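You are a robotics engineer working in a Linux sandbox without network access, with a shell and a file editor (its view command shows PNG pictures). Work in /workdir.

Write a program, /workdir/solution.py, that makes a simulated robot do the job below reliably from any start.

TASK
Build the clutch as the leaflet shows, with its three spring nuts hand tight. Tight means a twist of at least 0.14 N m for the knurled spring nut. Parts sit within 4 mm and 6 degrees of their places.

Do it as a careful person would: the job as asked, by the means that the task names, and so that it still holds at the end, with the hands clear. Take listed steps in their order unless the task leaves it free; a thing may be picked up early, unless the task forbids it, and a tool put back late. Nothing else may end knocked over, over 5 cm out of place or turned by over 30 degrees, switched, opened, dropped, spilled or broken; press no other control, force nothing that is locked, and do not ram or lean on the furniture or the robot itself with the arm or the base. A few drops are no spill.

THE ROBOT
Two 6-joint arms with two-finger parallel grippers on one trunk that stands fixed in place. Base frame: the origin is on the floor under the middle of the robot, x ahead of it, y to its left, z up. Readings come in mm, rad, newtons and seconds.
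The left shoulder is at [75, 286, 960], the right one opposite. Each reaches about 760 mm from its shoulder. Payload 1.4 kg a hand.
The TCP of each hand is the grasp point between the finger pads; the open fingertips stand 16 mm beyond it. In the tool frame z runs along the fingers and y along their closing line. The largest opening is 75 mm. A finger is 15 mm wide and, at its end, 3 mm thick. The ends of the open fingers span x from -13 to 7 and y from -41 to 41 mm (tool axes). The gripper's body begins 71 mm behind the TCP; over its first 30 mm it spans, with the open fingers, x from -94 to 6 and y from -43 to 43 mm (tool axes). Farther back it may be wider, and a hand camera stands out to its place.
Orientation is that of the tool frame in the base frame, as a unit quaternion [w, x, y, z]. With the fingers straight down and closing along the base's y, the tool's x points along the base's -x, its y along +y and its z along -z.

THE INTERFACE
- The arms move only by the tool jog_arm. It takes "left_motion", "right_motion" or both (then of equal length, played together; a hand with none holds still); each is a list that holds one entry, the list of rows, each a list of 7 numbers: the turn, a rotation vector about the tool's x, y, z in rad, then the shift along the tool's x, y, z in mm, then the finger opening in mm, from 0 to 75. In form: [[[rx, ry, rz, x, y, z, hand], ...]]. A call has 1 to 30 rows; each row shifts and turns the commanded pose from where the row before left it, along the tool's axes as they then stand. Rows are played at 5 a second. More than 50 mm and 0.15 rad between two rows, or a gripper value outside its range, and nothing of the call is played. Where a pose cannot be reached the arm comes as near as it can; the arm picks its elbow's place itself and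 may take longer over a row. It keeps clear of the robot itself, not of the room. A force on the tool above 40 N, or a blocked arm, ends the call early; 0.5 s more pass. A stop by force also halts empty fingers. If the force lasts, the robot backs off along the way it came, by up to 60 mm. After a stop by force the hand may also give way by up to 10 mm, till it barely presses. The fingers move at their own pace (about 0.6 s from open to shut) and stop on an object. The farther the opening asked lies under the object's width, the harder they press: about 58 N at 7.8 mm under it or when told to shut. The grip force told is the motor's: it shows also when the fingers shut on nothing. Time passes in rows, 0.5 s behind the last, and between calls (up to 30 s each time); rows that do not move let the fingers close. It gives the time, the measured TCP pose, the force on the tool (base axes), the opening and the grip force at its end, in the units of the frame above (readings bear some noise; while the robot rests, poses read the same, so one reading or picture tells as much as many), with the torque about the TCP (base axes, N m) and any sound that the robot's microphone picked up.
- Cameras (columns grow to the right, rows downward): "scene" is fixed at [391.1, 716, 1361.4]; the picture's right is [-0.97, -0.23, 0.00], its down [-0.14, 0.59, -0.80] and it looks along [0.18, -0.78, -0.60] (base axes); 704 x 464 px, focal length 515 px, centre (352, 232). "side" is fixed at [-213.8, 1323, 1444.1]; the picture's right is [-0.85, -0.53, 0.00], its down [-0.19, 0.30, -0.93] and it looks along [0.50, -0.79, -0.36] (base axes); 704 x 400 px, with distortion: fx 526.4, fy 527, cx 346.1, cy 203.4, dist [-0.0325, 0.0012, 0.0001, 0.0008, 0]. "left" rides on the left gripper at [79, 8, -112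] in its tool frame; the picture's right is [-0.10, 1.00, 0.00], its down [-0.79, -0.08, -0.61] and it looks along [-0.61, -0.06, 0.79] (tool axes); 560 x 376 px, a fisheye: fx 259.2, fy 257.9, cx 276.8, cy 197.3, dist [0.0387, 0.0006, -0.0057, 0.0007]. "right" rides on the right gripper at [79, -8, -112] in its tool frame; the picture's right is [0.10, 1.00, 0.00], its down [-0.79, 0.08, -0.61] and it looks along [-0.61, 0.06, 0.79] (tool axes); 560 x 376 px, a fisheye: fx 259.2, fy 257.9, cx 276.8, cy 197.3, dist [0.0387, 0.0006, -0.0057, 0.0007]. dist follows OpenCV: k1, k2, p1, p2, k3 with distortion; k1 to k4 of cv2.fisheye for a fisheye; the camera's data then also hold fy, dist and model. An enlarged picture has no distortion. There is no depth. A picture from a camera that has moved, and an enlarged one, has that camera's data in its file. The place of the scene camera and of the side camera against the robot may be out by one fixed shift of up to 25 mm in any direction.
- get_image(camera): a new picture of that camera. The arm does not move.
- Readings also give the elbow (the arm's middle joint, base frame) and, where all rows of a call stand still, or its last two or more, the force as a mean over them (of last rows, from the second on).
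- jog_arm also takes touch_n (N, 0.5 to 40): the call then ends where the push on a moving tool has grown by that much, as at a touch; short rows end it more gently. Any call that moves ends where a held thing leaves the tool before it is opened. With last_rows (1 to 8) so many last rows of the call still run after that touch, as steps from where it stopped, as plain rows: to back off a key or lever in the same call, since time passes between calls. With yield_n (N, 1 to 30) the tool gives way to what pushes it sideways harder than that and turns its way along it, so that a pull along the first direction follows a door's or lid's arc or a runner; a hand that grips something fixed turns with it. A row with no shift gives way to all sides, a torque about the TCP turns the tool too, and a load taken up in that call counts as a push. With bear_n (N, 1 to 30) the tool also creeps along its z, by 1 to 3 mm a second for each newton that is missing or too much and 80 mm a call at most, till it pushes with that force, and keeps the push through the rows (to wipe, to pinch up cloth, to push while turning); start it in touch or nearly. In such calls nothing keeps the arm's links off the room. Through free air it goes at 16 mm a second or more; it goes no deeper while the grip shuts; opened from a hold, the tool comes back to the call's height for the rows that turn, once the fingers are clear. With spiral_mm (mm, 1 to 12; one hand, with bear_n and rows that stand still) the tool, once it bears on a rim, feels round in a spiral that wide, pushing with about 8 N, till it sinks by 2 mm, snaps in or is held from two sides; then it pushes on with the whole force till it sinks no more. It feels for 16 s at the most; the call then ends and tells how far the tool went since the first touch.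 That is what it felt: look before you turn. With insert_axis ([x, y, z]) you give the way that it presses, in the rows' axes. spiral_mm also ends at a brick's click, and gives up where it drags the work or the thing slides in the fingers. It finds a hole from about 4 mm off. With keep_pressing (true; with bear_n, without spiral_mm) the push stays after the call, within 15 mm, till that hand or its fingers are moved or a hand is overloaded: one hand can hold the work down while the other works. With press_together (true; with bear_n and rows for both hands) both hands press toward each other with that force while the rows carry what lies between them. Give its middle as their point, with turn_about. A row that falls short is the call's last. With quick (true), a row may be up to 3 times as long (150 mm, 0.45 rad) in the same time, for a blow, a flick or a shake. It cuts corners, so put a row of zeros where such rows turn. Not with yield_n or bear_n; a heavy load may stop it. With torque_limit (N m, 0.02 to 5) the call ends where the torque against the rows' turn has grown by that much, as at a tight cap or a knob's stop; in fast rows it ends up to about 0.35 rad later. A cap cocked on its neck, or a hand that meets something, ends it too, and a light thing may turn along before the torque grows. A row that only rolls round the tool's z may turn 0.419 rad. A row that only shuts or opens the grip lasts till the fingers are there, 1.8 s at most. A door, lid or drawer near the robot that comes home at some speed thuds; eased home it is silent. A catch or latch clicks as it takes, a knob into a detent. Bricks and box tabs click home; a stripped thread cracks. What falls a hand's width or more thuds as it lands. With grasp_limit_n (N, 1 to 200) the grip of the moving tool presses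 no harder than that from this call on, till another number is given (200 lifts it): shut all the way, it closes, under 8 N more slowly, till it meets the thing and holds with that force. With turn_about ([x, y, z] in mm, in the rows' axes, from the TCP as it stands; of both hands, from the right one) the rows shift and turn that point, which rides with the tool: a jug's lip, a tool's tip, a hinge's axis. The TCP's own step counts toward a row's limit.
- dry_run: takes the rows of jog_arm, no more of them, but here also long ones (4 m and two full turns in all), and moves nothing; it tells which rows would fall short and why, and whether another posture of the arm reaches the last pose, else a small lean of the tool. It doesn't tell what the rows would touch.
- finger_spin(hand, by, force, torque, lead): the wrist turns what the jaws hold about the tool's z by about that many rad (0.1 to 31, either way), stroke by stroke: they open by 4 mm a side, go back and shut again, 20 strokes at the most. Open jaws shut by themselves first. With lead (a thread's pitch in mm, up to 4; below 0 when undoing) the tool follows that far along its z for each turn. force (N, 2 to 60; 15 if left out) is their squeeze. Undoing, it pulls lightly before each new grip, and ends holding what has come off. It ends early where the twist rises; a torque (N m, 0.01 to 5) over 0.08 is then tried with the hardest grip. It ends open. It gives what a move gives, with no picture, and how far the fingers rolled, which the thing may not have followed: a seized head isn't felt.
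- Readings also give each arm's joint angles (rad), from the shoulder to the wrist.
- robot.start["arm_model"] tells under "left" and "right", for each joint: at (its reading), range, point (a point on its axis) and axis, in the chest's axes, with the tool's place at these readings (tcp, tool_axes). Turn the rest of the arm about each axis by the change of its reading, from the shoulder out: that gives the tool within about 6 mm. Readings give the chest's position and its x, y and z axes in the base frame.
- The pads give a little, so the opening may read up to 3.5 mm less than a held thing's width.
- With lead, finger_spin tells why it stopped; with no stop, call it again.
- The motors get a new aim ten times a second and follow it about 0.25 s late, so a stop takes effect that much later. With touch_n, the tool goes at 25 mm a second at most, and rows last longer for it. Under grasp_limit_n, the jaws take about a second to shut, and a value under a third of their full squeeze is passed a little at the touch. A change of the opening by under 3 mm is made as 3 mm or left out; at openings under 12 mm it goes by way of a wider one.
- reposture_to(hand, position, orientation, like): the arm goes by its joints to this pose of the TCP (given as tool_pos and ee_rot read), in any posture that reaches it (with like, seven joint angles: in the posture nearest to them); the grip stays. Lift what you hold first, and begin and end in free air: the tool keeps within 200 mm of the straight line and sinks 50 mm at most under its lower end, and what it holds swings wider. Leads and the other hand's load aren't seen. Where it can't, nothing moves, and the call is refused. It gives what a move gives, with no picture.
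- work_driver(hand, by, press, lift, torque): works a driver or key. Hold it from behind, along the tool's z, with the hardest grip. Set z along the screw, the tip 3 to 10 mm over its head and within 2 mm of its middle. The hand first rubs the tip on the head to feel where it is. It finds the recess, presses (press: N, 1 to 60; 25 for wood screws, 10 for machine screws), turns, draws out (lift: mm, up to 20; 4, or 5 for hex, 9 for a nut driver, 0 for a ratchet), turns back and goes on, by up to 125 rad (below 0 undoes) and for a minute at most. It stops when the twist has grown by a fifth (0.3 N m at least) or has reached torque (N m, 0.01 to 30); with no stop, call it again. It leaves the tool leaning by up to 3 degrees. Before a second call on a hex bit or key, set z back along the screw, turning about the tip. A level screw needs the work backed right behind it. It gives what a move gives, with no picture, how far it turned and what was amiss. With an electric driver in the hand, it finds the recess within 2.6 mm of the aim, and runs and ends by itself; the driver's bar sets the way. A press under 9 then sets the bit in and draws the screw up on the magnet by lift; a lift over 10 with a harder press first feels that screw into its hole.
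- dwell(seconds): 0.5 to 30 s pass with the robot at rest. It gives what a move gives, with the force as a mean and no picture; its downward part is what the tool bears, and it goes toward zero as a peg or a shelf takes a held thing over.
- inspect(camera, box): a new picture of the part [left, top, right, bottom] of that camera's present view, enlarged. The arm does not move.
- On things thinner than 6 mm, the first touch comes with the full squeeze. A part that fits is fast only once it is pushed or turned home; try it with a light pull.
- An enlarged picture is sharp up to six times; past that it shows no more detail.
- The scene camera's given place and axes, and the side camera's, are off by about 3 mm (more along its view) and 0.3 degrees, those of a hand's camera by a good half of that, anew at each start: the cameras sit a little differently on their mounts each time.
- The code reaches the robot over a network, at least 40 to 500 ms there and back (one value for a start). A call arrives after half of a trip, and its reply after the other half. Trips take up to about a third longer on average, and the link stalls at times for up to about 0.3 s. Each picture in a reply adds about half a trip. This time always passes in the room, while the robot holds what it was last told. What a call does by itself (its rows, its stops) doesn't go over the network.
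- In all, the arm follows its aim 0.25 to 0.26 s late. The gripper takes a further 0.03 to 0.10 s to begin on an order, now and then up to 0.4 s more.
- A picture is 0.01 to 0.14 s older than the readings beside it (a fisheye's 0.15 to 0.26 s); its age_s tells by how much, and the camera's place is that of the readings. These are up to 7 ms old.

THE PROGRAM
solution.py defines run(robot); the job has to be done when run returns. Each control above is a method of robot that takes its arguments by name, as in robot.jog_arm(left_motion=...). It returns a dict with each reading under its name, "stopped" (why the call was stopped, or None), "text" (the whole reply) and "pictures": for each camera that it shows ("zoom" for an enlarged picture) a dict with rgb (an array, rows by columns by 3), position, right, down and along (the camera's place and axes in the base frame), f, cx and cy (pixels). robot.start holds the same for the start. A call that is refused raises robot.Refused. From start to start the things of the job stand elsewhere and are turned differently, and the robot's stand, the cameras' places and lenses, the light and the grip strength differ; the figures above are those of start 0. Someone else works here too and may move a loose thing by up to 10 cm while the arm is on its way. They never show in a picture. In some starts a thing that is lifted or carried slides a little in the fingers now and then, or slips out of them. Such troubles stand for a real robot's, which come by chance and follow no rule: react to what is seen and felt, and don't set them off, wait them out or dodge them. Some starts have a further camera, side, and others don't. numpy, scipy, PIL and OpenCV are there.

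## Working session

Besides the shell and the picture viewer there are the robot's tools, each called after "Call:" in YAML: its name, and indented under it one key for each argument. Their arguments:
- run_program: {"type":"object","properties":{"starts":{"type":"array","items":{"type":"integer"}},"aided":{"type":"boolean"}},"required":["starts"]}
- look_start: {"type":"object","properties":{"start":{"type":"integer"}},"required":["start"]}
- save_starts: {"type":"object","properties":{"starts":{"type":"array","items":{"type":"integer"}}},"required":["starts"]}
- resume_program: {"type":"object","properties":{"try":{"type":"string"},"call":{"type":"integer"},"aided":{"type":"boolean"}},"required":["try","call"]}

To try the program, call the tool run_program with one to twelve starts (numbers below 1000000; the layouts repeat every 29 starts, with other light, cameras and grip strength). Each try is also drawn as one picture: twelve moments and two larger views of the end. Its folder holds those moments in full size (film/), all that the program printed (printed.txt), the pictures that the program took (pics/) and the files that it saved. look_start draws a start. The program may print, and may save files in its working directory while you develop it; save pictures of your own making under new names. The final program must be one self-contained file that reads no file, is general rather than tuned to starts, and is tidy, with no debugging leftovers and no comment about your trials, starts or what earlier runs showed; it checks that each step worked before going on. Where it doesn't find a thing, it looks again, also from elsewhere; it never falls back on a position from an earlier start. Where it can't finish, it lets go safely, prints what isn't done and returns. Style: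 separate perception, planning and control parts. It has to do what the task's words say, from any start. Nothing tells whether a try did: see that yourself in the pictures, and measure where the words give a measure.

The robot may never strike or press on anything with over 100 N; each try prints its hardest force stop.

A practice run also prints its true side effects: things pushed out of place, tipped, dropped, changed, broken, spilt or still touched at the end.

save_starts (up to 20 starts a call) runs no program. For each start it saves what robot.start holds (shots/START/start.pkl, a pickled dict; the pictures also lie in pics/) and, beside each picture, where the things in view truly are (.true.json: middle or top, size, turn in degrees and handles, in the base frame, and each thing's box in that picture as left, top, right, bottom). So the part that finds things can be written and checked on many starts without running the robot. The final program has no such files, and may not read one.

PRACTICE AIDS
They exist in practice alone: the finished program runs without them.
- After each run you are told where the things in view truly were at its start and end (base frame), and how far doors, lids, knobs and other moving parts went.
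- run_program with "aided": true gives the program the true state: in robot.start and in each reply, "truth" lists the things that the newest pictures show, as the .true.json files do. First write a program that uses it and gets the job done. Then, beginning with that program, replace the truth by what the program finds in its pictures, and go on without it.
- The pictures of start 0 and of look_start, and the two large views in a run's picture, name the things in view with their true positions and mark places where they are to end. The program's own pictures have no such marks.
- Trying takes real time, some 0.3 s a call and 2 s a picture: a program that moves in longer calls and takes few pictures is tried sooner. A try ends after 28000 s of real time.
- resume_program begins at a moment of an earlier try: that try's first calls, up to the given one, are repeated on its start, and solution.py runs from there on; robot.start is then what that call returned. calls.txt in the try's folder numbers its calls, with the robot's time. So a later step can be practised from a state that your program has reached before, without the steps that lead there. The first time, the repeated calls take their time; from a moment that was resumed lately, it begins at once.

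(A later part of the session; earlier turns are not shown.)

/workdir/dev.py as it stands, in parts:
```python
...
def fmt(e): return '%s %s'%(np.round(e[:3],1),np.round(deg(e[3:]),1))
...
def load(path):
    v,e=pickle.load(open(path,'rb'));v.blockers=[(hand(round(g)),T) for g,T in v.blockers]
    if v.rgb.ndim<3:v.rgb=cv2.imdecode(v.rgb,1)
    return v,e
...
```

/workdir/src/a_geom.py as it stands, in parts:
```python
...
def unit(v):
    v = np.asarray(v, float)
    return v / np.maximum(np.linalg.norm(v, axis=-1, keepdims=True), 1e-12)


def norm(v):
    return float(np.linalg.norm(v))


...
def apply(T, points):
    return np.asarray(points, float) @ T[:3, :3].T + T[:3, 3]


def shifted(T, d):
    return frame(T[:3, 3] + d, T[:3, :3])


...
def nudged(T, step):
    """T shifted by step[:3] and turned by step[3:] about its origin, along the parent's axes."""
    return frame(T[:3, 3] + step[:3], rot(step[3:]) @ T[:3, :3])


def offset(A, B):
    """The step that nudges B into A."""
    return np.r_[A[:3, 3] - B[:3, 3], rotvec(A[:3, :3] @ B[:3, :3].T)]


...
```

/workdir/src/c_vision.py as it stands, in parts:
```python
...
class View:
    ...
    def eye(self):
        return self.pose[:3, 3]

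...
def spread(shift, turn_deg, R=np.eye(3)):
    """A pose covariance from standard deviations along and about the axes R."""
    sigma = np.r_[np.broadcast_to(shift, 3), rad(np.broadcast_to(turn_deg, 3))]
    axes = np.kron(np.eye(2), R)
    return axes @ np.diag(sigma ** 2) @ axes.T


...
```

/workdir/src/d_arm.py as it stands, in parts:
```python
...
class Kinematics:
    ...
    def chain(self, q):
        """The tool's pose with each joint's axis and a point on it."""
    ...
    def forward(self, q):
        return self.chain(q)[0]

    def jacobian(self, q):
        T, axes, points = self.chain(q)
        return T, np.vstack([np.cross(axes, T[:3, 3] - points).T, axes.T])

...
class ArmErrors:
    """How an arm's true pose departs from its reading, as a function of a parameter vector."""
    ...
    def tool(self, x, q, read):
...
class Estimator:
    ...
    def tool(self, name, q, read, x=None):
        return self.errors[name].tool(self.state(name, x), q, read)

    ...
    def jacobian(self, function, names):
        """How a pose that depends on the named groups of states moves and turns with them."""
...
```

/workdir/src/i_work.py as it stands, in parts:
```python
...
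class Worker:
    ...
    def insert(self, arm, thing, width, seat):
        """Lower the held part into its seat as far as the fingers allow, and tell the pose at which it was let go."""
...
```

```bash
cd /workdir && cat > tmp/mdl2.py <<'E'
import sys,glob;sys.path.insert(0,'/workdir');sys.path.insert(0,'/workdir/src')
import dev,pickle
from d_arm import *
from scipy.optimize import least_squares
S=ArmErrors.SIGMA.copy();S[0:6]=rad([1,1,1,8,5,5]);S[24:27]=40
free=np.r_[0:18,24:42]
out={}
for st in (121,122,125,126,127,130,133,135,140,141):
  obs,arms,fix,tb=pickle.load(open(f'/workdir/tmp/sight{st}.pkl','rb'))
  for a in('left','right'):
    K=arms[a][0];err=ArmErrors(K);tn=PLATE_TRAY.name if a=='left' else PARTS_TRAY.name
    O=[o for o in obs[a] if o[1] in(tn,BASKET.name)]
    W=[np.linalg.cholesky(np.linalg.inv(np.linalg.inv(o[6]+np.diag([1e-3]*3+[3.]*3))+spread(.8,.15))).T for o in O]
    def res(p):
        x=np.zeros(48);x[free]=p[:len(free)]*S[free];tr=nudged(fix[tn],np.r_[p[-3:-1]*10,0,0,0,p[-1]*.02])
        r=[p]
        for (c,n,q,read,mount,rel,info),w in zip(O,W):
            d=w@offset(err.tool(x,q,read)@nudged(mount,x[ArmErrors.MOUNT])@rel,tb if n==BASKET.name else tr)
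            s=d@d;r.append(d*np.sqrt(20*np.log1p(s/20)/max(s,1e-9)))
        return np.concatenate(r)
    s=least_squares(res,np.r_[arms[a][1][free]/S[free],0,0,0],max_nfev=25)
    x=np.zeros(48);x[free]=s.x[:len(free)]*S[free];out[st,a]=x,K
    T0=K.forward(K.home)
    print(st,a[0],len(O),'%.0f'%(2*s.cost),'J',np.round(deg(x[0:6]),1),'B',np.round(x[24:27]),'home',np.round(deg(K.home)),'err',np.round(offset(err.tool(x,K.home,T0),T0)[:3]),flush=True)
pickle.dump(out,open('/workdir/tmp/mdl2.pkl','wb'))
E
time python3 tmp/mdl2.py
```

```text
121 l 19 45 J [-0.5  0.  -0.2 -2.1 -1.7  4.2] B [-10.   5.   1.] home [43. 16. 88. 76. 90. 43.] err [-5. -8.  1.]
121 r 35 118 J [-0.1  0.1 -0.1  0.9 -0.1 -1.3] B [ 4.  1. -1.] home [-43.   3.  98.  78.  91. -43.] err [-2.  2.  1.]
122 l 24 44 J [-0.8 -0.2 -0.2  1.8 -3.3  1.4] B [ 7.  6. -1.] home [44. 17. 82. 81. 90. 44.] err [-2.  5. -0.]
122 r 35 192 J [-0.4 -0.6 -0.1  1.8 -0.4 -0.4] B [ 9.  3. -5.] home [-41.   4.  93.  83.  91. -41.] err [-3.  7. -2.]
125 l 35 98 J [ 0.5 -0.2  0.1  1.1  1.6 -0.5] B [ 6. -1. -3.] home [27. 10. 85. 85. 90. 27.] err [ 1.  3. -2.]
125 r 35 111 J [-0.4 -0.1 -0.8 -0.8 -1.5  0.9] B [-6. -4. -1.] home [-31.   5.  89.  85.  91. -31.] err [-0. -6.  1.]
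126 l 19 56 J [-0.3 -0.2 -0.5  3.  -1.2  0.2] B [11.  3. -3.] home [42. 14. 86. 80. 90. 42.] err [ 2.  8. -1.]
126 r 35 193 J [ 0.3 -0.5 -0.3  1.7  1.7  1.6] B [ 6.  1. -5.] home [-45.   4. 103.  73.  91. -45.] err [-1.  5.  0.]
127 l 31 80 J [ 0.2 -0.2 -0.   0.8 -0.5  6.4] B [ 7.  9. -4.] home [-24.   5. 101.  73.  91. -24.] err [ 2. -2. -0.]
127 r 35 114 J [-0.1  0.2  0.2 -2.3  1.2  3.1] B [-8.  2.  1.] home [-42.   3.  95.  81.  91. -42.] err [-6. -4. -2.]
130 l 35 79 J [-0.  -0.4 -0.1  1.9  0.3 -2.4] B [ 7. -3. -3.] home [30. 13. 91. 75. 90. 30.] err [ 0.  4. -0.]
130 r 33 746 J [-0.2 -0.6 -2.5 13.4 -2.7 -1.8] B [ 26. -15.  -2.] home [-34.   5. 101.  74.  90. -34.] err [-3. 15. 11.]
133 l 23 49 J [ 0.  -0.1  0.1  1.4  1.8 -3.2] B [ 4. -7. -1.] home [-22.   6.  92.  82.  91. -22.] err [-6. -5.  2.]
133 r 22 73 J [ 0.1 -0.5 -0.  -1.4 -1.  -0.1] B [-4. -6. -1.] home [-45.   3. 103.  73.  91. -45.] err [ 3. -6.  0.]
135 l 14 38 J [ 0.4 -0.2  0.1  3.6  1.9 -2.4] B [14. -3. -5.] home [50. 30. 68. 81. 90. 50.] err [ 5. 12. -5.]
135 r 35 81 J [ 0.3  0.  -0.5 -1.4  1.  -0.5] B [-7. -1. -1.] home [-12.   6. 100.  74.  90. -12.] err [-3. -4.  1.]
140 l 28 61 J [ 0.8  0.1 -0.1 -3.5  2.4  0.5] B [-12.   2.   0.] home [27.  9. 96. 75. 90. 27.] err [ 1. -3. -1.]
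140 r 35 140 J [-0.8 -0.4 -0.3 -0.4 -1.9  2.9] B [-3. -3. -0.] home [29. 12. 81. 87. 90. 28.] err [-1.  2.  0.]
141 l 34 129 J [ 0.6 -0.  -0.2  0.6  1.8  3. ] B [ 4.  3. -2.] home [44. 16. 88. 76. 90. 43.] err [ 1.  4. -2.]
141 r 31 129 J [ 0.4 -0.3  0.2  2.   1.5 -0.8] B [ 9.  2. -1.] home [-47.   4. 103.  74.  90. -47.] err [2. 7. 1.]
real	1m0.237s
user	1m9.823s
sys	0m0.114s
```

```bash
cd /workdir && cat > tmp/mdl3.py <<'E'
import sys,glob;sys.path.insert(0,'/workdir');sys.path.insert(0,'/workdir/src')
import dev,pickle
from d_arm import *
from scipy.optimize import least_squares
S=ArmErrors.SIGMA.copy();S[0:6]=rad([1,1,1,8,5,5]);S[24:27]=40
free=np.r_[0:18,24:42]
st,a=int(sys.argv[1]),sys.argv[2]
if len(sys.argv)>3:exec(sys.argv[3])
obs,arms,fix,tb=pickle.load(open(f'/workdir/tmp/sight{st}.pkl','rb'))
K=arms[a][0];err=ArmErrors(K);tn=PLATE_TRAY.name if a=='left' else PARTS_TRAY.name
O=[o for o in obs[a] if o[1] in(tn,BASKET.name)]
W=[np.linalg.cholesky(np.linalg.inv(np.linalg.inv(o[6]+np.diag([1e-3]*3+[3.]*3))+spread(.8,.15))).T for o in O]
def res(p,show=0):
    x=np.zeros(48);x[free]=p[:len(free)]*S[free];tr=nudged(fix[tn],np.r_[p[-3:-1]*30,0,0,0,p[-1]*.05])
    r=[p]
    for (c,n,q,read,mount,rel,info),w in zip(O,W):
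        cam=err.tool(x,q,read)@nudged(mount,x[ArmErrors.MOUNT]);F=tb if n==BASKET.name else tr
        d=w@offset(cam@rel,F)
        s=d@d;r.append(d*np.sqrt(20*np.log1p(s/20)/max(s,1e-9)))
        if show:print(c,n[:6],np.round(deg(q)).astype(int),dev.fmt(offset(F@inv(rel),cam)),'%.0f'%s)
    if show:
        for k in('JOINT','SAG','GAIN'):print(k,deg(x[getattr(ArmErrors,k)]))
        for k in('BASE','TOOL','MOUNT'):print(k,dev.fmt(x[getattr(ArmErrors,k)]))
    return np.concatenate(r)
s=least_squares(res,np.r_[arms[a][1][free]/S[free],0,0,0],max_nfev=60);print(2*s.cost,s.x@s.x,s.x[-3:]);res(s.x,1)
E
python3 tmp/mdl3.py 130 right
```

```text
745.820983134219 46.14430054451451 [ 0.16 -0.17 -0.03]
23 clutch [43 37 60 52 91  1] [2.2 1.6 0.9] [ 0.2 -0.2  0. ] 28
25 clutch [ 40  44  58  37  81 -18] [-4.1  2.2  1.7] [0.  0.  0.1] 44
27 clutch [ 53  45  65  27 117  34] [ 7.3 -0.2 -3. ] [ 0.2 -0.4  0.2] 113
30 parts  [10 42 49 77 61 90] [-1.2 -2.4  2.3] [0.3 0.2 0.1] 15
40 clutch [13 40 70 63 68 84] [-6.3 -1.2 -0.6] [ 0.3 -0.4 -0.2] 30
41 parts  [13 40 70 63 68 84] [-0.8 -3.4  1.7] [ 0.2 -0.  -0. ] 11
52 parts  [-11  41  67  68  69  71] [-5.4  0.  -0.2] [-0.2 -0.4 -0.1] 19
91 clutch [ 31  35  71  26  79 -15] [-3.2 -1.6 -0.8] [ 0.1 -0.1 -0.1] 12
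110 clutch [ 1  1 99 69 92  2] [14.1  3.2 -7.7] [ 0.  -0.4  0.3] 325
134 clutch [ 31  28  74  35  68 -32] [ 1.9 -1.3 -1.1] [0.1 0.  0. ] 7
175 clutch [ 19  31  54  62  58 -54] [-4.2 -0.7  0.9] [ 0.   0.1 -0.3] 19
239 parts  [ 28  41  62  51  86 -22] [-0.2  1.1  2.6] [-0.1  0.  -0.2] 7
258 clutch [ 44  51  61  22  71 -25] [-3.  -1.3  0.3] [ 0.2 -0.2 -0. ] 15
267 clutch [ 43  54  64  16  69 -27] [-3.4 -0.8 -0.2] [ 0.4 -0.2  0. ] 21
285 clutch [45 45 60 31 94  4] [-1.5  0.8 -0. ] [ 0.  -0.2 -0.1] 3
447 clutch [ 11  38  63  45  58 -52] [-7.7 -5.3 -9.6] [ 1.3  0.1 -0.3] 111
582 clutch [ 52  48  68   9 119  29] [ 3.6 -0.3 -2.3] [0.  0.  0.1] 27
600 clutch [ 53  47  74   4 119  29] [ 6.2 -1.8 -2. ] [-0.1  0.7  0.2] 78
605 parts  [  8  15 154 -53  91   2] [0.3 0.2 1.7] [-0.1  0.2 -0. ] 2
618 parts  [10 38 71 59 92  4] [-0.5 -0.3  1.8] [ 0.2  0.  -0.1] 5
659 parts  [  9  13 150 -43  91   1] [-3.   1.8  6.3] [-0.5  1.3 -0.3] 58
689 clutch [ 53  51  62  14 122  28] [ 2.3  0.5 -1.6] [0.1 0.  0.1] 13
1113 clutch [ 51  45  73   4 112  20] [ 4.8 -2.2 -2.1] [0.  0.  0.1] 46
1299 clutch [ 51  50  60  18 115  25] [-0.8  1.6 -0.7] [-0.   0.   0.1] 8
1416 parts  [ 25  29  86  44 115  68] [ 3.4  0.6 -0.2] [ 0.5 -0.3  0.2] 55
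1419 parts  [ 14  26  91  41  71 -59] [3.5 1.3 0.2] [-0.3 -0.1  0.2] 21
1422 parts  [ 21  -7 134   3  95   5] [ 5.2 -4.2 -7.3] [ 0.3  0.1 -0.1] 134
1560 clutch [ 24  17  76  46  64 -38] [ 5.9 -0.9 -1.1] [-0.   0.1  0.1] 47
1562 parts  [14 50 50 69 93 -5] [-5.7  5.3  3.6] [-0.3  0.1  0. ] 94
1583 clutch [ 38  50  70  -3  71 -13] [-5.1 -3.4  0.2] [-0.6  0.2 -0.2] 80
1706 clutch [ 20  19  78  37  73 -23] [ 2.3 -0.4 -2.5] [ 0.  -0.   0.1] 12
1711 parts  [ 48  19 103  40 123  76] [14.5 -3.6  6.7] [0.8 1.1 0.7] 318
1714 parts  [ 23  14 110  33  63 -63] [11.5 -0.7 -1.9] [-0.3 -0.2  0.4] 223
JOINT [-0.15 -0.55 -2.51 13.42 -2.74 -1.83]
SAG [-0.   -1.07  0.45  1.94 -0.63 -0.  ]
GAIN [-0.34 -0.74 -0.47 -0.63 -0.81  0.04]
BASE [ 26.5 -14.7  -2.4] [-0.4 -0.  -0. ]
TOOL [-0.9 -0.3  7.2] [ 0.1 -0.2 -0. ]
MOUNT [-0.7 -0.2  5.6] [ 0.1 -0.1  0. ]
```

```bash
cd /workdir && cat > tmp/mdl4.py <<'E'
import sys,glob;sys.path.insert(0,'/workdir');sys.path.insert(0,'/workdir/src')
import dev,pickle
from d_arm import *
from scipy.optimize import least_squares
S=ArmErrors.SIGMA.copy();S[0:6]=rad([1,1,1,8,5,5]);S[24:27]=40
free=np.r_[0:18,24:42]
def ext(kind,K,e,q,read):
    T,J=K.jacobian(q)
    if kind=='none':return np.zeros(3)
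    if kind=='affine':return e[:9].reshape(3,3)*.05@(read[:3,3]-[400,K.base[1]*.6,850])
    if kind=='jpos':return J[:3]@(e[:6]*rad(5))
    if kind=='links':
        _,ax,pts=K.chain(q);P=[*pts[1:4],apply(T,K.wrist),T[:3,3]]
        return sum(e[i]*15*unit(P[i+1]-P[i]) for i in range(4))+e[4]*20*np.cross(ax[1],UP)+e[5]*20*ax[1]
    if kind=='linq':return e[:18].reshape(3,6)*20@(q-ArmErrors.TYPICAL)
N=dict(none=0,affine=9,jpos=6,links=6,linq=18)
def fit(st,a,kind,show=0):
    obs,arms,fix,tb=pickle.load(open(f'/workdir/tmp/sight{st}.pkl','rb'))
    K=arms[a][0];err=ArmErrors(K);tn=PLATE_TRAY.name if a=='left' else PARTS_TRAY.name
    O=[o for o in obs[a] if o[1] in(tn,BASKET.name)]
    W=[np.linalg.cholesky(np.linalg.inv(np.linalg.inv(o[6]+np.diag([1e-3]*3+[3.]*3))+spread(.8,.15))).T for o in O]
    n=N[kind];B=[np.array([ext(kind,K,e,o[2],o[3]) for e in np.eye(18)[:n]]).reshape(n,3) for o in O]
    def res(p,show=0):
        x=np.zeros(48);x[free]=p[:len(free)]*S[free];tr=nudged(fix[tn],np.r_[p[-3:-1]*30,0,0,0,p[-1]*.05]);e=p[len(free):-3]
        r=[p]
        for (c,nm,q,read,mount,rel,info),w,b in zip(O,W,B):
            cam=shifted(err.tool(x,q,read),e@b)@nudged(mount,x[ArmErrors.MOUNT]);F=tb if nm==BASKET.name else tr
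            d=w@offset(cam@rel,F)
            s=d@d;r.append(d*np.sqrt(20*np.log1p(s/20)/max(s,1e-9)))
            if show>1:print(c,nm[:6],np.round(deg(q)).astype(int),dev.fmt(offset(F@inv(rel),cam)),'%.0f'%s)
        if show:
            for k in('JOINT','SAG','GAIN'):print(' ',k,deg(x[getattr(ArmErrors,k)]))
            for k in('BASE','TOOL','MOUNT'):print(' ',k,dev.fmt(x[getattr(ArmErrors,k)]))
            print('  e',e)
        return np.concatenate(r)
    s=least_squares(res,np.r_[arms[a][1][free]/S[free],np.zeros(n),0,0,0],max_nfev=30)
    print(st,a,kind,'%.0f prior %.0f logdet %.0f'%(2*s.cost,s.x@s.x,np.linalg.slogdet(s.jac.T@s.jac)[1]),flush=True)
    if show:res(s.x,show)
if __name__=='__main__':
    for k in sys.argv[4:]:fit(int(sys.argv[1]),sys.argv[2],k,int(sys.argv[3]))
E
python3 tmp/mdl4.py 130 right 1 affine jpos links linq
```

```text
130 right affine 551 prior 43 logdet 191
  JOINT [-0.1  -1.01 -2.41 13.27 -2.67 -1.85]
  SAG [-0.   -0.99  0.38  0.04 -0.86  0.  ]
  GAIN [ 0.01 -0.1   0.18 -0.08 -0.78  0.03]
  BASE [ 32.6 -12.3  -3.4] [-0.3  0.1 -0. ]
  TOOL [-1.1 -0.4  7.6] [ 0.2 -0.1 -0. ]
  MOUNT [-0.8 -0.3  5.9] [ 0.1 -0.1  0. ]
  e [-2.12  0.2   0.62 -0.35 -0.14  0.05  0.29 -0.16 -0.38]
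130 right jpos 685 prior 33 logdet 170
  JOINT [ 0.05  0.43  0.02 10.48 -2.35 -1.71]
  SAG [ 0.   -0.15  0.17  0.52 -0.56  0.  ]
  GAIN [ 0.1  -0.46 -0.83 -0.65 -0.65  0.05]
  BASE [26.1 -8.9  7.5] [-0.1  0.2  0. ]
  TOOL [-1.9  0.9  7.1] [ 0.2 -0.1 -0. ]
  MOUNT [-1.5  0.7  5.5] [ 0.1 -0.  -0. ]
  e [-0.2   0.24 -0.51  0.71 -0.23 -0.66]
130 right links 516 prior 34 logdet 176
  JOINT [-0.03 -0.02 -3.46 12.6  -2.87 -1.56]
  SAG [ 0.   -1.21  0.03 -0.41 -0.73 -0.  ]
  GAIN [ 0.08 -0.02  0.23 -0.06 -0.76  0.06]
  BASE [25.   3.7 10.8] [-0.4 -0.1 -0. ]
  TOOL [-1.9  0.   2.9] [ 0.2 -0.1 -0. ]
  MOUNT [-1.5  0.   2.3] [ 0.1 -0.1 -0. ]
  e [-1.35 -0.14 -0.31  0.44  0.23 -0.91]
130 right linq 328 prior 16 logdet 255
  JOINT [-0.27 -0.52  1.63  9.1  -2.71 -1.97]
  SAG [ 0.   -0.24 -0.11 -0.66 -0.41 -0.  ]
  GAIN [-0.19  0.47  0.23 -0.16 -0.63 -0.02]
  BASE [36.5 -5.9  3.9] [-0.4  0.1 -0. ]
  TOOL [ 1.6 -0.9  1.9] [ 0.  -0.1  0. ]
  MOUNT [ 1.3 -0.7  1.5] [ 0. -0.  0.]
  e [ 0.41 -0.39  0.88  0.05  0.58 -0.01  0.28  0.09  0.07 -0.02 -0.03 -0.19  0.07  0.07 -0.02 -0.09 -0.02 -0.07]
```

```bash
cd /workdir && cat > tmp/mdl5.py <<'E'
import sys;sys.path.insert(0,'/workdir/tmp')
from mdl4 import *
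import io,contextlib,re
a=sys.argv[1]
for st in (121,122,125,126,127,133,135,140,141):
    b=io.StringIO()
    with contextlib.redirect_stdout(b):
        fit(st,a,'none');fit(st,a,'affine',1)
    L=b.getvalue().split('\n');print(L[0],'|',L[1].split('affine')[1],L[2],L[5].split(']')[0],L[8],flush=True)
E
(OMP_NUM_THREADS=1 python3 tmp/mdl5.py left > tmp/o1.txt &  OMP_NUM_THREADS=1 python3 tmp/mdl5.py right > tmp/o2.txt; wait); cat tmp/o1.txt tmp/o2.txt | tr -s ' '
```

```text
121 left none 45 prior 5 logdet 138 | 39 prior 5 logdet 175 JOINT [-0.46 -0.03 -0.03 -2.27 -1.54 4.15] BASE [-8.9 6.6 2.4 e [ 0.03 0.07 -0.16 -0.04 0.06 -0.23 0.04 0.06 0.01]
122 left none 43 prior 5 logdet 135 | 41 prior 4 logdet 172 JOINT [-0.75 -0.29 0.19 1.64 -3.21 1.46] BASE [ 8.5 6.8 -1.6 e [-0. 0.05 -0.1 0.08 0.11 -0.11 0.04 0.05 0.08]
125 left none 98 prior 6 logdet 154 | 91 prior 6 logdet 199 JOINT [ 0.56 -0.22 0.11 1.16 1.64 -0.47] BASE [ 6. -0.6 -5. e [ 0.02 -0.05 0.11 0.04 0.02 -0.15 0.06 0.01 0.14]
126 left none 55 prior 7 logdet 134 | 51 prior 6 logdet 170 JOINT [-0.28 -0.27 -0.34 3.42 -1.18 0.21] BASE [11.7 1. -6.3 e [ 0.07 0.02 0.19 0.2 -0.04 -0.06 -0.14 0.09 0.08]
127 left none 80 prior 11 logdet 149 | 73 prior 12 logdet 191 JOINT [ 0.15 -0.53 0.36 1.05 -0.48 6.27] BASE [ 9. 7.8 -7.4 e [ 0. 0.08 0.21 0.01 0.09 -0.04 -0.1 0.08 0.24]
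133 left none 48 prior 5 logdet 138 | 46 prior 6 logdet 175 JOINT [ 0.03 -0.02 0.4 1.18 1.89 -3.29] BASE [ 5.2 -6.5 -0.9 e [ 0.03 0.08 -0.14 0. 0.07 -0.09 0.08 0.08 0.05]
135 left none 37 prior 7 logdet 130 | 35 prior 8 logdet 166 JOINT [ 0.45 -0.19 0.32 3.45 2.01 -2.4 ] BASE [14.9 -2.5 -3.6 e [ 0.02 0.06 -0.19 0.06 0.02 -0.06 0.12 0.06 -0.06]
140 left none 61 prior 6 logdet 143 | 59 prior 7 logdet 182 JOINT [ 0.85 -0.1 -0.32 -3.34 2.4 0.46] BASE [-12.9 2.6 -1.5 e [ 0.09 -0.01 0.1 0. -0.01 -0.06 0.09 -0.02 0.07]
141 left none 129 prior 7 logdet 150 | 123 prior 6 logdet 191 JOINT [ 0.54 -0.2 0.2 0.85 1.87 2.92] BASE [ 6.1 1.5 -4.4 e [-0.04 0.1 0.16 0.06 0.05 0. -0.13 0.1 0.21]
121 right none 118 prior 10 logdet 155 | 113 prior 9 logdet 199 JOINT [-0.19 0.06 0.25 0.86 -0.04 -1.37] BASE [ 5.5 1.9 -1.9 e [-0.03 -0.08 0.02 -0.01 0.02 -0.08 -0.07 -0.02 0.17]
122 right none 192 prior 10 logdet 155 | 186 prior 9 logdet 199 JOINT [-0.5 -0.82 0.25 1.78 -0.28 -0.53] BASE [ 9.8 3.6 -5.1 e [-0.08 -0.08 -0. 0.07 -0.02 0. -0.01 -0.08 0.12]
125 right none 111 prior 8 logdet 160 | 101 prior 7 logdet 207 JOINT [-0.53 -0.5 -0.24 -0.57 -1.45 0.68] BASE [-4. -2.8 -3.7 e [ 0.08 -0.15 0.14 0.06 0.14 0.11 -0.13 -0.12 0.09]
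126 right none 192 prior 5 logdet 153 | 189 prior 5 logdet 194 JOINT [ 0.29 -0.66 -0.03 1.77 1.83 1.5 ] BASE [ 6.2 1.6 -6.4 e [ 0.03 -0.07 0.12 0.02 0.06 0.09 -0.11 -0.07 0.02]
127 right none 114 prior 12 logdet 153 | 109 prior 12 logdet 194 JOINT [-0.04 0.12 0.47 -2.25 1.21 3.11] BASE [-7.1 4.1 -0.3 e [-0.01 -0.01 0.08 -0.19 -0. -0.14 -0.02 -0.06 0.1 ]
133 right none 73 prior 9 logdet 132 | 65 prior 4 logdet 168 JOINT [ 0.02 -0.26 0.07 -1.37 -0.79 -0.35] BASE [-5. -4.4 0. e [ 0.01 -0.05 -0.02 0.13 -0.25 -0.09 -0.06 -0.14 0. ]
135 right none 80 prior 7 logdet 145 | 77 prior 7 logdet 184 JOINT [ 0.33 0.04 -0.08 -1.22 1.11 -0.48] BASE [-6.4 -1.1 -2.7 e [ 0.07 0. 0.05 -0.01 0.16 0.13 -0.11 -0.07 0.08]
140 right none 139 prior 10 logdet 155 | 133 prior 8 logdet 198 JOINT [-0.81 -0.48 0.07 -0.08 -1.91 2.86] BASE [-2.9 -1.8 -2.5 e [ 0.07 -0.03 0.17 0.01 0.02 -0.05 -0.11 -0.1 0.12]
141 right none 129 prior 5 logdet 148 | 120 prior 4 logdet 189 JOINT [ 0.4 -0.12 0.24 2.22 1.56 -0.83] BASE [10. 1.4 -0. e [-0.21 -0.01 -0.01 0.02 -0.02 0.12 -0.15 -0.1 -0.12]
```

```bash
cd /workdir && python3 tmp/mdl3.py 130 right "S[0:6]=rad(10);S[6:12]=rad(4);S[12:18]=rad(3);S[24:27]=100;S[27:30]=rad(3);S[30:33]=20" | tr -s ' '
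```

```text
664.5010807230902 11.677146834308418 [ 0.14 -0.2 0. ]
23 clutch [43 37 60 52 91 1] [2.9 2.3 2. ] [ 0. -0.1 0. ] 34
25 clutch [ 40 44 58 37 81 -18] [-3.3 2.5 2.8] [-0.1 0.1 0.1] 44
27 clutch [ 53 45 65 27 117 34] [ 6.7 0.1 -2.5] [ 0.1 -0.4 0.2] 100
30 parts [10 42 49 77 61 90] [ 0.8 -1.8 1.6] [0.4 0.5 0.2] 14
40 clutch [13 40 70 63 68 84] [-4.3 0.4 -1.8] [ 0.3 -0.3 -0.3] 19
41 parts [13 40 70 63 68 84] [ 0.5 -2.8 0.5] [ 0.2 0.1 -0. ] 4
52 parts [-11 41 67 68 69 71] [-3.6 0.1 -1.5] [-0.2 -0.2 -0.2] 13
91 clutch [ 31 35 71 26 79 -15] [-3.8 -1.9 0.9] [ 0.1 -0.1 -0.1] 20
110 clutch [ 1 1 99 69 92 2] [14.9 5.3 -7.7] [-0.1 -0.1 0.1] 374
134 clutch [ 31 28 74 35 68 -32] [ 1.8 -1.5 0.2] [0.1 0. 0. ] 7
175 clutch [ 19 31 54 62 58 -54] [-2.7 0.2 1.8] [-0. 0.3 -0.4] 17
239 parts [ 28 41 62 51 86 -22] [0.5 1.3 3.3] [-0.3 0.2 -0.1] 8
258 clutch [ 44 51 61 22 71 -25] [-2. -1.1 0.3] [ 0.1 -0.1 0. ] 7
267 clutch [ 43 54 64 16 69 -27] [-2.3 -0.8 -1.2] [ 0.3 -0. 0.1] 12
285 clutch [45 45 60 31 94 4] [-1.3 1. 1.1] [-0.1 -0.1 -0.1] 4
447 clutch [ 11 38 63 45 58 -52] [-7. -4.9 -8.7] [ 1.3 0.2 -0.3] 91
582 clutch [ 52 48 68 9 119 29] [ 2.7 -0.3 -2.1] [ 0. -0.1 0.1] 17
600 clutch [ 53 47 74 4 119 29] [ 5.1 -1.9 -1.9] [-0.1 0.6 0.2] 58
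605 parts [ 8 15 154 -53 91 2] [0.1 0. 0.2] [-0.2 -0.2 -0. ] 2
618 parts [10 38 71 59 92 4] [0.9 0.2 1.5] [ 0.1 0.2 -0.2] 3
659 parts [ 9 13 150 -43 91 1] [-3.9 1.6 4.9] [-0.6 0.9 -0.4] 45
689 clutch [ 53 51 62 14 122 28] [ 1.5 0.9 -1.6] [-0. -0.1 0.1] 10
1113 clutch [ 51 45 73 4 112 20] [ 3.8 -2.6 -1.4] [ 0.1 -0.1 0.1] 34
1299 clutch [ 51 50 60 18 115 25] [-1.5 1.8 -0.3] [-0.1 0. 0.1] 10
1416 parts [ 25 29 86 44 115 68] [ 2.4 1.4 -0.8] [ 0.3 -0.3 0.2] 45
1419 parts [ 14 26 91 41 71 -59] [4. 1.2 0.1] [-0.4 -0. 0.2] 28
1422 parts [ 21 -7 134 3 95 5] [ 1.1 -5.8 -9.7] [ 0.2 0. -0. ] 181
1560 clutch [ 24 17 76 46 64 -38] [ 5.6 -0.8 -0.4] [-0.1 0.1 0. ] 37
1562 parts [14 50 50 69 93 -5] [-3.5 6.1 2.7] [-0.5 0.4 -0. ] 74
1583 clutch [ 38 50 70 -3 71 -13] [-4.9 -4. 0.7] [-0.5 0.1 -0.2] 79
1706 clutch [ 20 19 78 37 73 -23] [ 0.8 -0.5 -1.3] [ 0. -0. 0.1] 3
1711 parts [ 48 19 103 40 123 76] [13.3 -3.4 5.2] [0.6 1. 0.9] 295
1714 parts [ 23 14 110 33 63 -63] [12. -1. -3.1] [-0.4 -0.2 0.4] 243
JOINT [-0.13 -6.19 0.05 14.36 -2.72 -1.86]
SAG [-0. -5.17 4.13 3.19 -1.4 -0.02]
GAIN [-0.58 -4.38 -0.88 -1.38 -0.96 0.08]
BASE [ 24.1 -17.6 -2.7] [-0.2 -0.1 -0. ]
TOOL [-1.7 0.3 14.9] [ 0.1 -0.2 -0. ]
MOUNT [-0. 0. 0.2] [ 0.1 -0.1 -0. ]
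```

```bash
cd /workdir && cat > tmp/mdl6.py <<'E'
import sys,glob;sys.path.insert(0,'/workdir');sys.path.insert(0,'/workdir/src')
import dev,pickle
from d_arm import *
for st,a in ((130,'right'),(140,'left')):
    obs,arms,fix,tb=pickle.load(open(f'/workdir/tmp/sight{st}.pkl','rb'))
    x=arms[a][1];K=arms[a][0];err=ArmErrors(K);print(st,a,K.links,K.base,K.wrist,K.shoulder)
    x0=np.zeros(48);x0[:6]=rad([0,0,0,10.6,-2.7,-1.9]) if st==130 else x[:6];x0[6:12]=rad([0,-.3,0,-1.2,-.3,0])
    rows=[]
    for call,n,q,read,mount,rel,info in obs[a][::1 if st==130 else 4]:
        T=(tb if n==BASKET.name else fix[n])@inv(rel)@inv(nudged(mount,x[ArmErrors.MOUNT]))
        rows.append((read[0,3],call,n[:6],np.round(read[:3,3]),np.round(offset(read,K.forward(q))[:3],1),dev.fmt(offset(T,err.tool(x0,q,read)))))
    for r in sorted(rows):print(*r[1:])
E
python3 tmp/mdl6.py | tr -s ' '
```

```text
130 right [263.99829544904276, 252.13097786666347, 74.02483831497463] [ 59.84 -300.01 919. ] [ -44.02 -0.03 -166.24] [ 20. 959.9]
110 clutch [ 339. -302. 995.] [-0. -0. -0.] [44.3 -8.3 -9. ] [-0.4 -0.9 0.2]
1711 parts [374. -33. 903.] [ 0. -0. -0.] [45.8 -8.1 0.9] [0.7 1.2 0.4]
1714 parts [ 406. -107. 902.] [ 0. -0. -0.] [38.1 -4.5 -4.8] [-0.8 -0.7 0.1]
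1422 parts [ 411. -173. 934.] [ 0. -0. -0.] [42. -7. -5.6] [ 0.2 -0.5 -0.2]
23 clutch [443. 49. 976.] [ 0. -0. -0.] [32.8 -8.6 -4.5] [ 0. -0.5 -0.4]
605 parts [ 444. -245. 840.] [ 0. -0. -0.] [45. -4.9 -1.2] [-0.4 -0.3 -0.1]
659 parts [ 450. -243. 841.] [ 0. -0. -0.] [40.6 -4.2 1.3] [-0.8 0.7 -0.4]
27 clutch [457. 139. 926.] [ 0. -0. -0.1] [43.5 -9.3 -7.1] [ 0.2 -0.4 -0.1]
1560 clutch [ 473. -67. 1056.] [ 0. -0. -0.] [35.9 -8.6 -3.6] [-0.4 -0.5 -0.4]
258 clutch [483. 153. 894.] [ 0. -0. -0.1] [28.4 -8.9 -4.3] [-0. -0.6 -0.6]
285 clutch [484. 112. 933.] [ 0. -0. -0.1] [31.9 -8.4 -5.2] [-0.1 -0.4 -0.5]
600 clutch [485. 154. 904.] [ 0. -0. -0.1] [44.3 -9.3 -7.6] [-0.1 0.7 -0. ]
267 clutch [486. 152. 855.] [ 0. -0. -0.1] [28.3 -8. -4.4] [ 0.1 -0.5 -0.5]
40 clutch [486. -94. 925.] [ 0. -0. -0.] [ 24.4 -11.3 -5.3] [-0.6 -0.4 -0.4]
41 parts [486. -94. 925.] [ 0. -0. -0.] [24.3 -8.6 -3. ] [-0.7 0. -0.1]
618 parts [ 491. -229. 900.] [-0. -0. -0.] [24.3 -7.5 -2.2] [-0.2 -0.2 -0.2]
134 clutch [ 494. 10. 1002.] [ 0. -0. -0.] [33. -8.8 -4.1] [-0.2 -0.5 -0.5]
1419 parts [ 494. -177. 904.] [ 0. -0. -0.] [29.7 -4.3 -3.4] [-0.7 -0.4 0. ]
1416 parts [ 495. -133. 906.] [ 0. -0. -0.] [34.5 -7.8 -3.8] [ 0.3 -0.3 -0. ]
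1113 clutch [496. 154. 920.] [ 0. -0. -0.1] [42.5 -9.3 -6. ] [-0. -0. -0.2]
689 clutch [496. 158. 917.] [ 0. -0. -0.1] [39.7 -8.6 -6. ] [ 0.1 0. -0. ]
25 clutch [496. 87. 946.] [ 0. -0. -0.1] [26.7 -6.9 -3.7] [-0.2 -0.3 -0.4]
582 clutch [497. 155. 919.] [ 0. -0. -0.1] [41.4 -8.6 -6.4] [ 0. 0. -0.1]
1299 clutch [498. 157. 924.] [ 0. -0. -0.1] [35.7 -7.5 -5.4] [-0.1 -0. -0.1]
175 clutch [ 512. -79. 1054.] [ 0. -0. -0.] [23.3 -9.6 -3.1] [-0.5 -0.4 -0.7]
52 parts [ 512. -286. 920.] [-0. -0. -0.] [20.7 -6.4 -3.3] [-1.1 -0.1 0. ]
30 parts [ 515. -96. 1015.] [-0. -0. -0.] [21.1 -6.4 -3.1] [-0.6 0.2 0.1]
239 parts [516. -61. 927.] [ 0. -0. -0.] [24.8 -5.4 -2.9] [-0.4 -0.3 -0.4]
1706 clutch [ 518. -97. 1047.] [ 0. -0. -0.] [34.8 -8.2 -4.3] [-0.3 -0.6 -0.3]
1562 parts [ 526. -199. 901.] [-0. -0. -0.] [16.2 -3.4 -1.7] [-0.7 -0.1 -0.1]
91 clutch [544. 11. 973.] [ 0. -0. -0.1] [30.5 -9.6 -4. ] [-0.1 -0.5 -0.6]
1583 clutch [548. 139. 912.] [ 0. -0. -0.1] [30.1 -9.3 -4.4] [-0.8 -0.1 -0.8]
447 clutch [ 579. -138. 969.] [ 0. -0. -0.] [ 22.5 -13.5 -10.1] [ 0.7 -0.2 -0.6]
140 left [263.9672896402128, 252.25887496776005, 73.97793512241923] [ 59.86 300.09 919.2 ] [ -43.95 -0.04 -166.29] [ 19.95 960.1 ]
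97 plate [397. 389. 897.] [ 0. -0. 0.] [-13.7 1.8 5.1] [-0.3 -1. -0.1]
7 clutch [434. 133. 997.] [-0. -0. 0.] [-16.6 -3. 8.2] [-0.3 -0.9 -0.8]
209 clutch [472. 83. 813.] [-0. -0. 0.] [-16.9 -2.7 9.4] [-0.4 -1.3 -0.8]
882 clutch [483. 107. 865.] [ 0. -0. 0.] [-14.3 -2.4 8.6] [-0.1 -0.7 -0.5]
587 clutch [512. 138. 847.] [-0. -0. 0.] [-14.5 -3.9 9.3] [-0.3 -0.8 -0.7]
56 plate [522. 404. 909.] [ 0. -0. 0.] [-13.7 3.9 8.2] [-0.4 -0.6 -0.2]
161 clutch [532. 156. 857.] [ 0. -0. 0.] [-14.1 -2.7 9.9] [-0.1 -0.7 -0.5]
```

```bash
cd /workdir && cat > tmp/mdl7.py <<'E'
import sys,glob;sys.path.insert(0,'/workdir');sys.path.insert(0,'/workdir/src')
import dev,pickle
from d_arm import *
st,a=130,'right'
obs,arms,fix,tb=pickle.load(open(f'/workdir/tmp/sight{st}.pkl','rb'))
x=arms[a][1];K=arms[a][0];err=ArmErrors(K)
x0=np.zeros(48);x0[:6]=rad([0,0,0,10.3,-2.7,-1.9]);x0[6:12]=rad([0,-.3,0,-1.2,-.3,0]);x0[16]=rad(-.3)
Y=[];F={}
for call,n,q,read,mount,rel,info in obs[a]:
    if call in(447,):continue
    cam=(tb if n==BASKET.name else fix[n])@inv(rel);nom=err.tool(x0,q,read)@nudged(mount,x[ArmErrors.MOUNT])
    pivot=(tb if n==BASKET.name else fix[n])[:3,3]
    d=offset(tb if n==BASKET.name else fix[n],nom@rel);Y.append(d[:3])
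    T,ax,pts=K.chain(q)
    f=dict(tray=float(n!=BASKET.name),time=call)
    for nm,p in dict(elbow=pts[2],j3=pts[3],j4=pts[4],wrist=apply(T,K.wrist),tcp=T[:3,3],cam=nom[:3,3],toolz=T[:3,2],toolx=T[:3,0],tooly=T[:3,1],rollax=ax[5],yawax=ax[4]).items():
        for i in range(3):f[nm+'xyz'[i]]=p[i]
        f[nm+'r']=norm((p-K.base)[:2]);f[nm+'d']=norm(p-pts[1])
    for i in range(6):f['q%d'%i]=q[i];f['c%d'%i]=np.cos(q[i]);f['s%d'%i]=np.sin(q[i])
    for k,v in f.items():F.setdefault(k,[]).append(v)
Y=np.array(Y);print(Y.mean(0),Y.std(0))
for n in(1,2,3):
    R=[]
    for ks in itertools.combinations([k for k in F if k!='tray'],n):
        A=np.c_[np.ones(len(Y)),F['tray'],*[F[k] for k in ks]];c=np.linalg.lstsq(A,Y[:,0],rcond=None)[0];R.append(((Y[:,0]-A@c).std(),ks,c))
    for r in sorted(R,key=lambda r:r[0])[:5]:print('%.2f'%r[0],r[1],np.round(r[2],3).tolist())
E
python3 tmp/mdl7.py | tr -s ' '
```

```text
[32.44 -9.44 -4.91] [8.35 1.97 1.82]
2.66 ('wristx',) [86.161, -3.63, -0.123]
2.79 ('j4x',) [84.618, -2.618, -0.113]
2.97 ('j3x',) [75.527, -2.783, -0.107]
4.26 ('camx',) [72.401, -5.948, -0.1]
4.33 ('elbowx',) [61.343, -4.961, -0.139]
2.06 ('j3x', 's2') [63.14, -0.864, -0.122, 19.78]
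2.31 ('wristx', 's2') [78.695, -2.574, -0.131, 11.753]
2.33 ('j4x', 's2') [76.075, -1.297, -0.123, 13.756]
2.45 ('j4x', 'c1') [71.161, -3.979, -0.104, 12.488]
2.45 ('elbowz', 'j4x') [25.781, -3.979, 0.047, -0.104]
1.86 ('j3x', 'rollaxr', 's2') [1358.555, -2.094, -0.114, -4.235, 18.222]
1.86 ('j3x', 'toolzr', 's2') [1358.565, -2.094, -0.114, -4.235, 18.222]
1.86 ('j3x', 'rollaxy', 's2') [64.388, -2.238, -0.116, -4.367, 17.9]
1.86 ('j3x', 'toolzy', 's2') [64.388, -2.238, -0.116, -4.367, 17.9]
1.88 ('j3x', 'toolxr', 's2') [-450.458, -1.508, -0.123, 1.683, 19.376]
```

```bash
cd /workdir && cat > tmp/mdl8.py <<'E'
import sys,glob;sys.path.insert(0,'/workdir');sys.path.insert(0,'/workdir/src')
import dev,pickle
from d_arm import *
out=pickle.load(open('/workdir/tmp/mdl2.pkl','rb'));out.pop((130,'right'))
X=np.array([x for x,K in out.values()])
for k in('JOINT','SAG','GAIN'):print(k,deg(X[:,getattr(ArmErrors,k)].mean(0)),deg(X[:,getattr(ArmErrors,k)].std(0)))
for k in('BASE','TOOL','MOUNT'):print(k,dev.fmt(X[:,getattr(ArmErrors,k)].mean(0)),dev.fmt(X[:,getattr(ArmErrors,k)].std(0)))
for qr in ([0,5,95,80,90,0],[0,25,80,75,90,0],[0,40,60,80,90,0],[0,40,70,50,90,0]):
  for az in(0,15):
    R=[]
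    for (st,a),(x,K) in out.items():
        q=rad(np.array(qr,float));q[0]=q[5]=rad(az)*(1 if a=='left' else -1)*K.signs[0]*(-1 if a=='left' else 1)*-1
        T,J=K.jacobian(q);R.append(x[24:27]+J[:3]@x[:6])
    R=np.array(R);print(qr,az,np.round(T[:3,3]),R.mean(0),R.std(0))
E
python3 tmp/mdl8.py | tr -s ' '
```

```text
JOINT [ 0.01 -0.19 -0.13 0.45 0.18 0.65] [0.45 0.23 0.24 1.86 1.59 2.38]
SAG [-0. -0.38 -0.34 -0.83 -0.18 -0. ] [0. 0.12 0.18 0.55 0.15 0. ]
GAIN [-0.04 0.07 0.04 0.07 -0.22 -0. ] [0.11 0.07 0.12 0.09 0.12 0.07]
BASE [ 1.9 0.6 -1.8] [ 0. -0.6 -0. ] [7.6 4. 1.9] [0.2 0.2 0.1]
TOOL [-0.1 -0.9 -0.1] [ 0. -0. 0.] [1. 0.7 0.7] [0.1 0.1 0. ]
MOUNT [-0.1 -0.7 -0.1] [ 0. -0. 0.] [0.8 0.5 0.5] [0. 0. 0.]
[0, 5, 95, 80, 90, 0] 0 [ 311. -300. 999.] [ 0.44 0.52 -0.17] [1.55 1.94 1.46]
[0, 5, 95, 80, 90, 0] 15 [ 301. -224. 999.] [ 0.51 0.13 -0.15] [1.77 2.86 1.42]
[0, 25, 80, 75, 90, 0] 0 [ 400. -300. 954.] [0.64 0.39 0.13] [1.54 1.5 1.6 ]
[0, 25, 80, 75, 90, 0] 15 [ 387. -201. 954.] [0.74 0.06 0.15] [1.76 2.47 1.56]
[0, 40, 60, 80, 90, 0] 0 [ 457. -300. 939.] [0.64 0.3 0.33] [1.53 1.33 1.73]
[0, 40, 60, 80, 90, 0] 15 [ 442. -186. 939.] [ 0.76 -0.02 0.35] [1.76 2.3 1.68]
[0, 40, 70, 50, 90, 0] 0 [ 541. -300. 894.] [0.89 0.18 0.14] [1.56 1.34 2.91]
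[0, 40, 70, 50, 90, 0] 15 [ 523. -164. 895.] [ 1.02 -0.08 0.15] [1.85 2.18 2.96]
```

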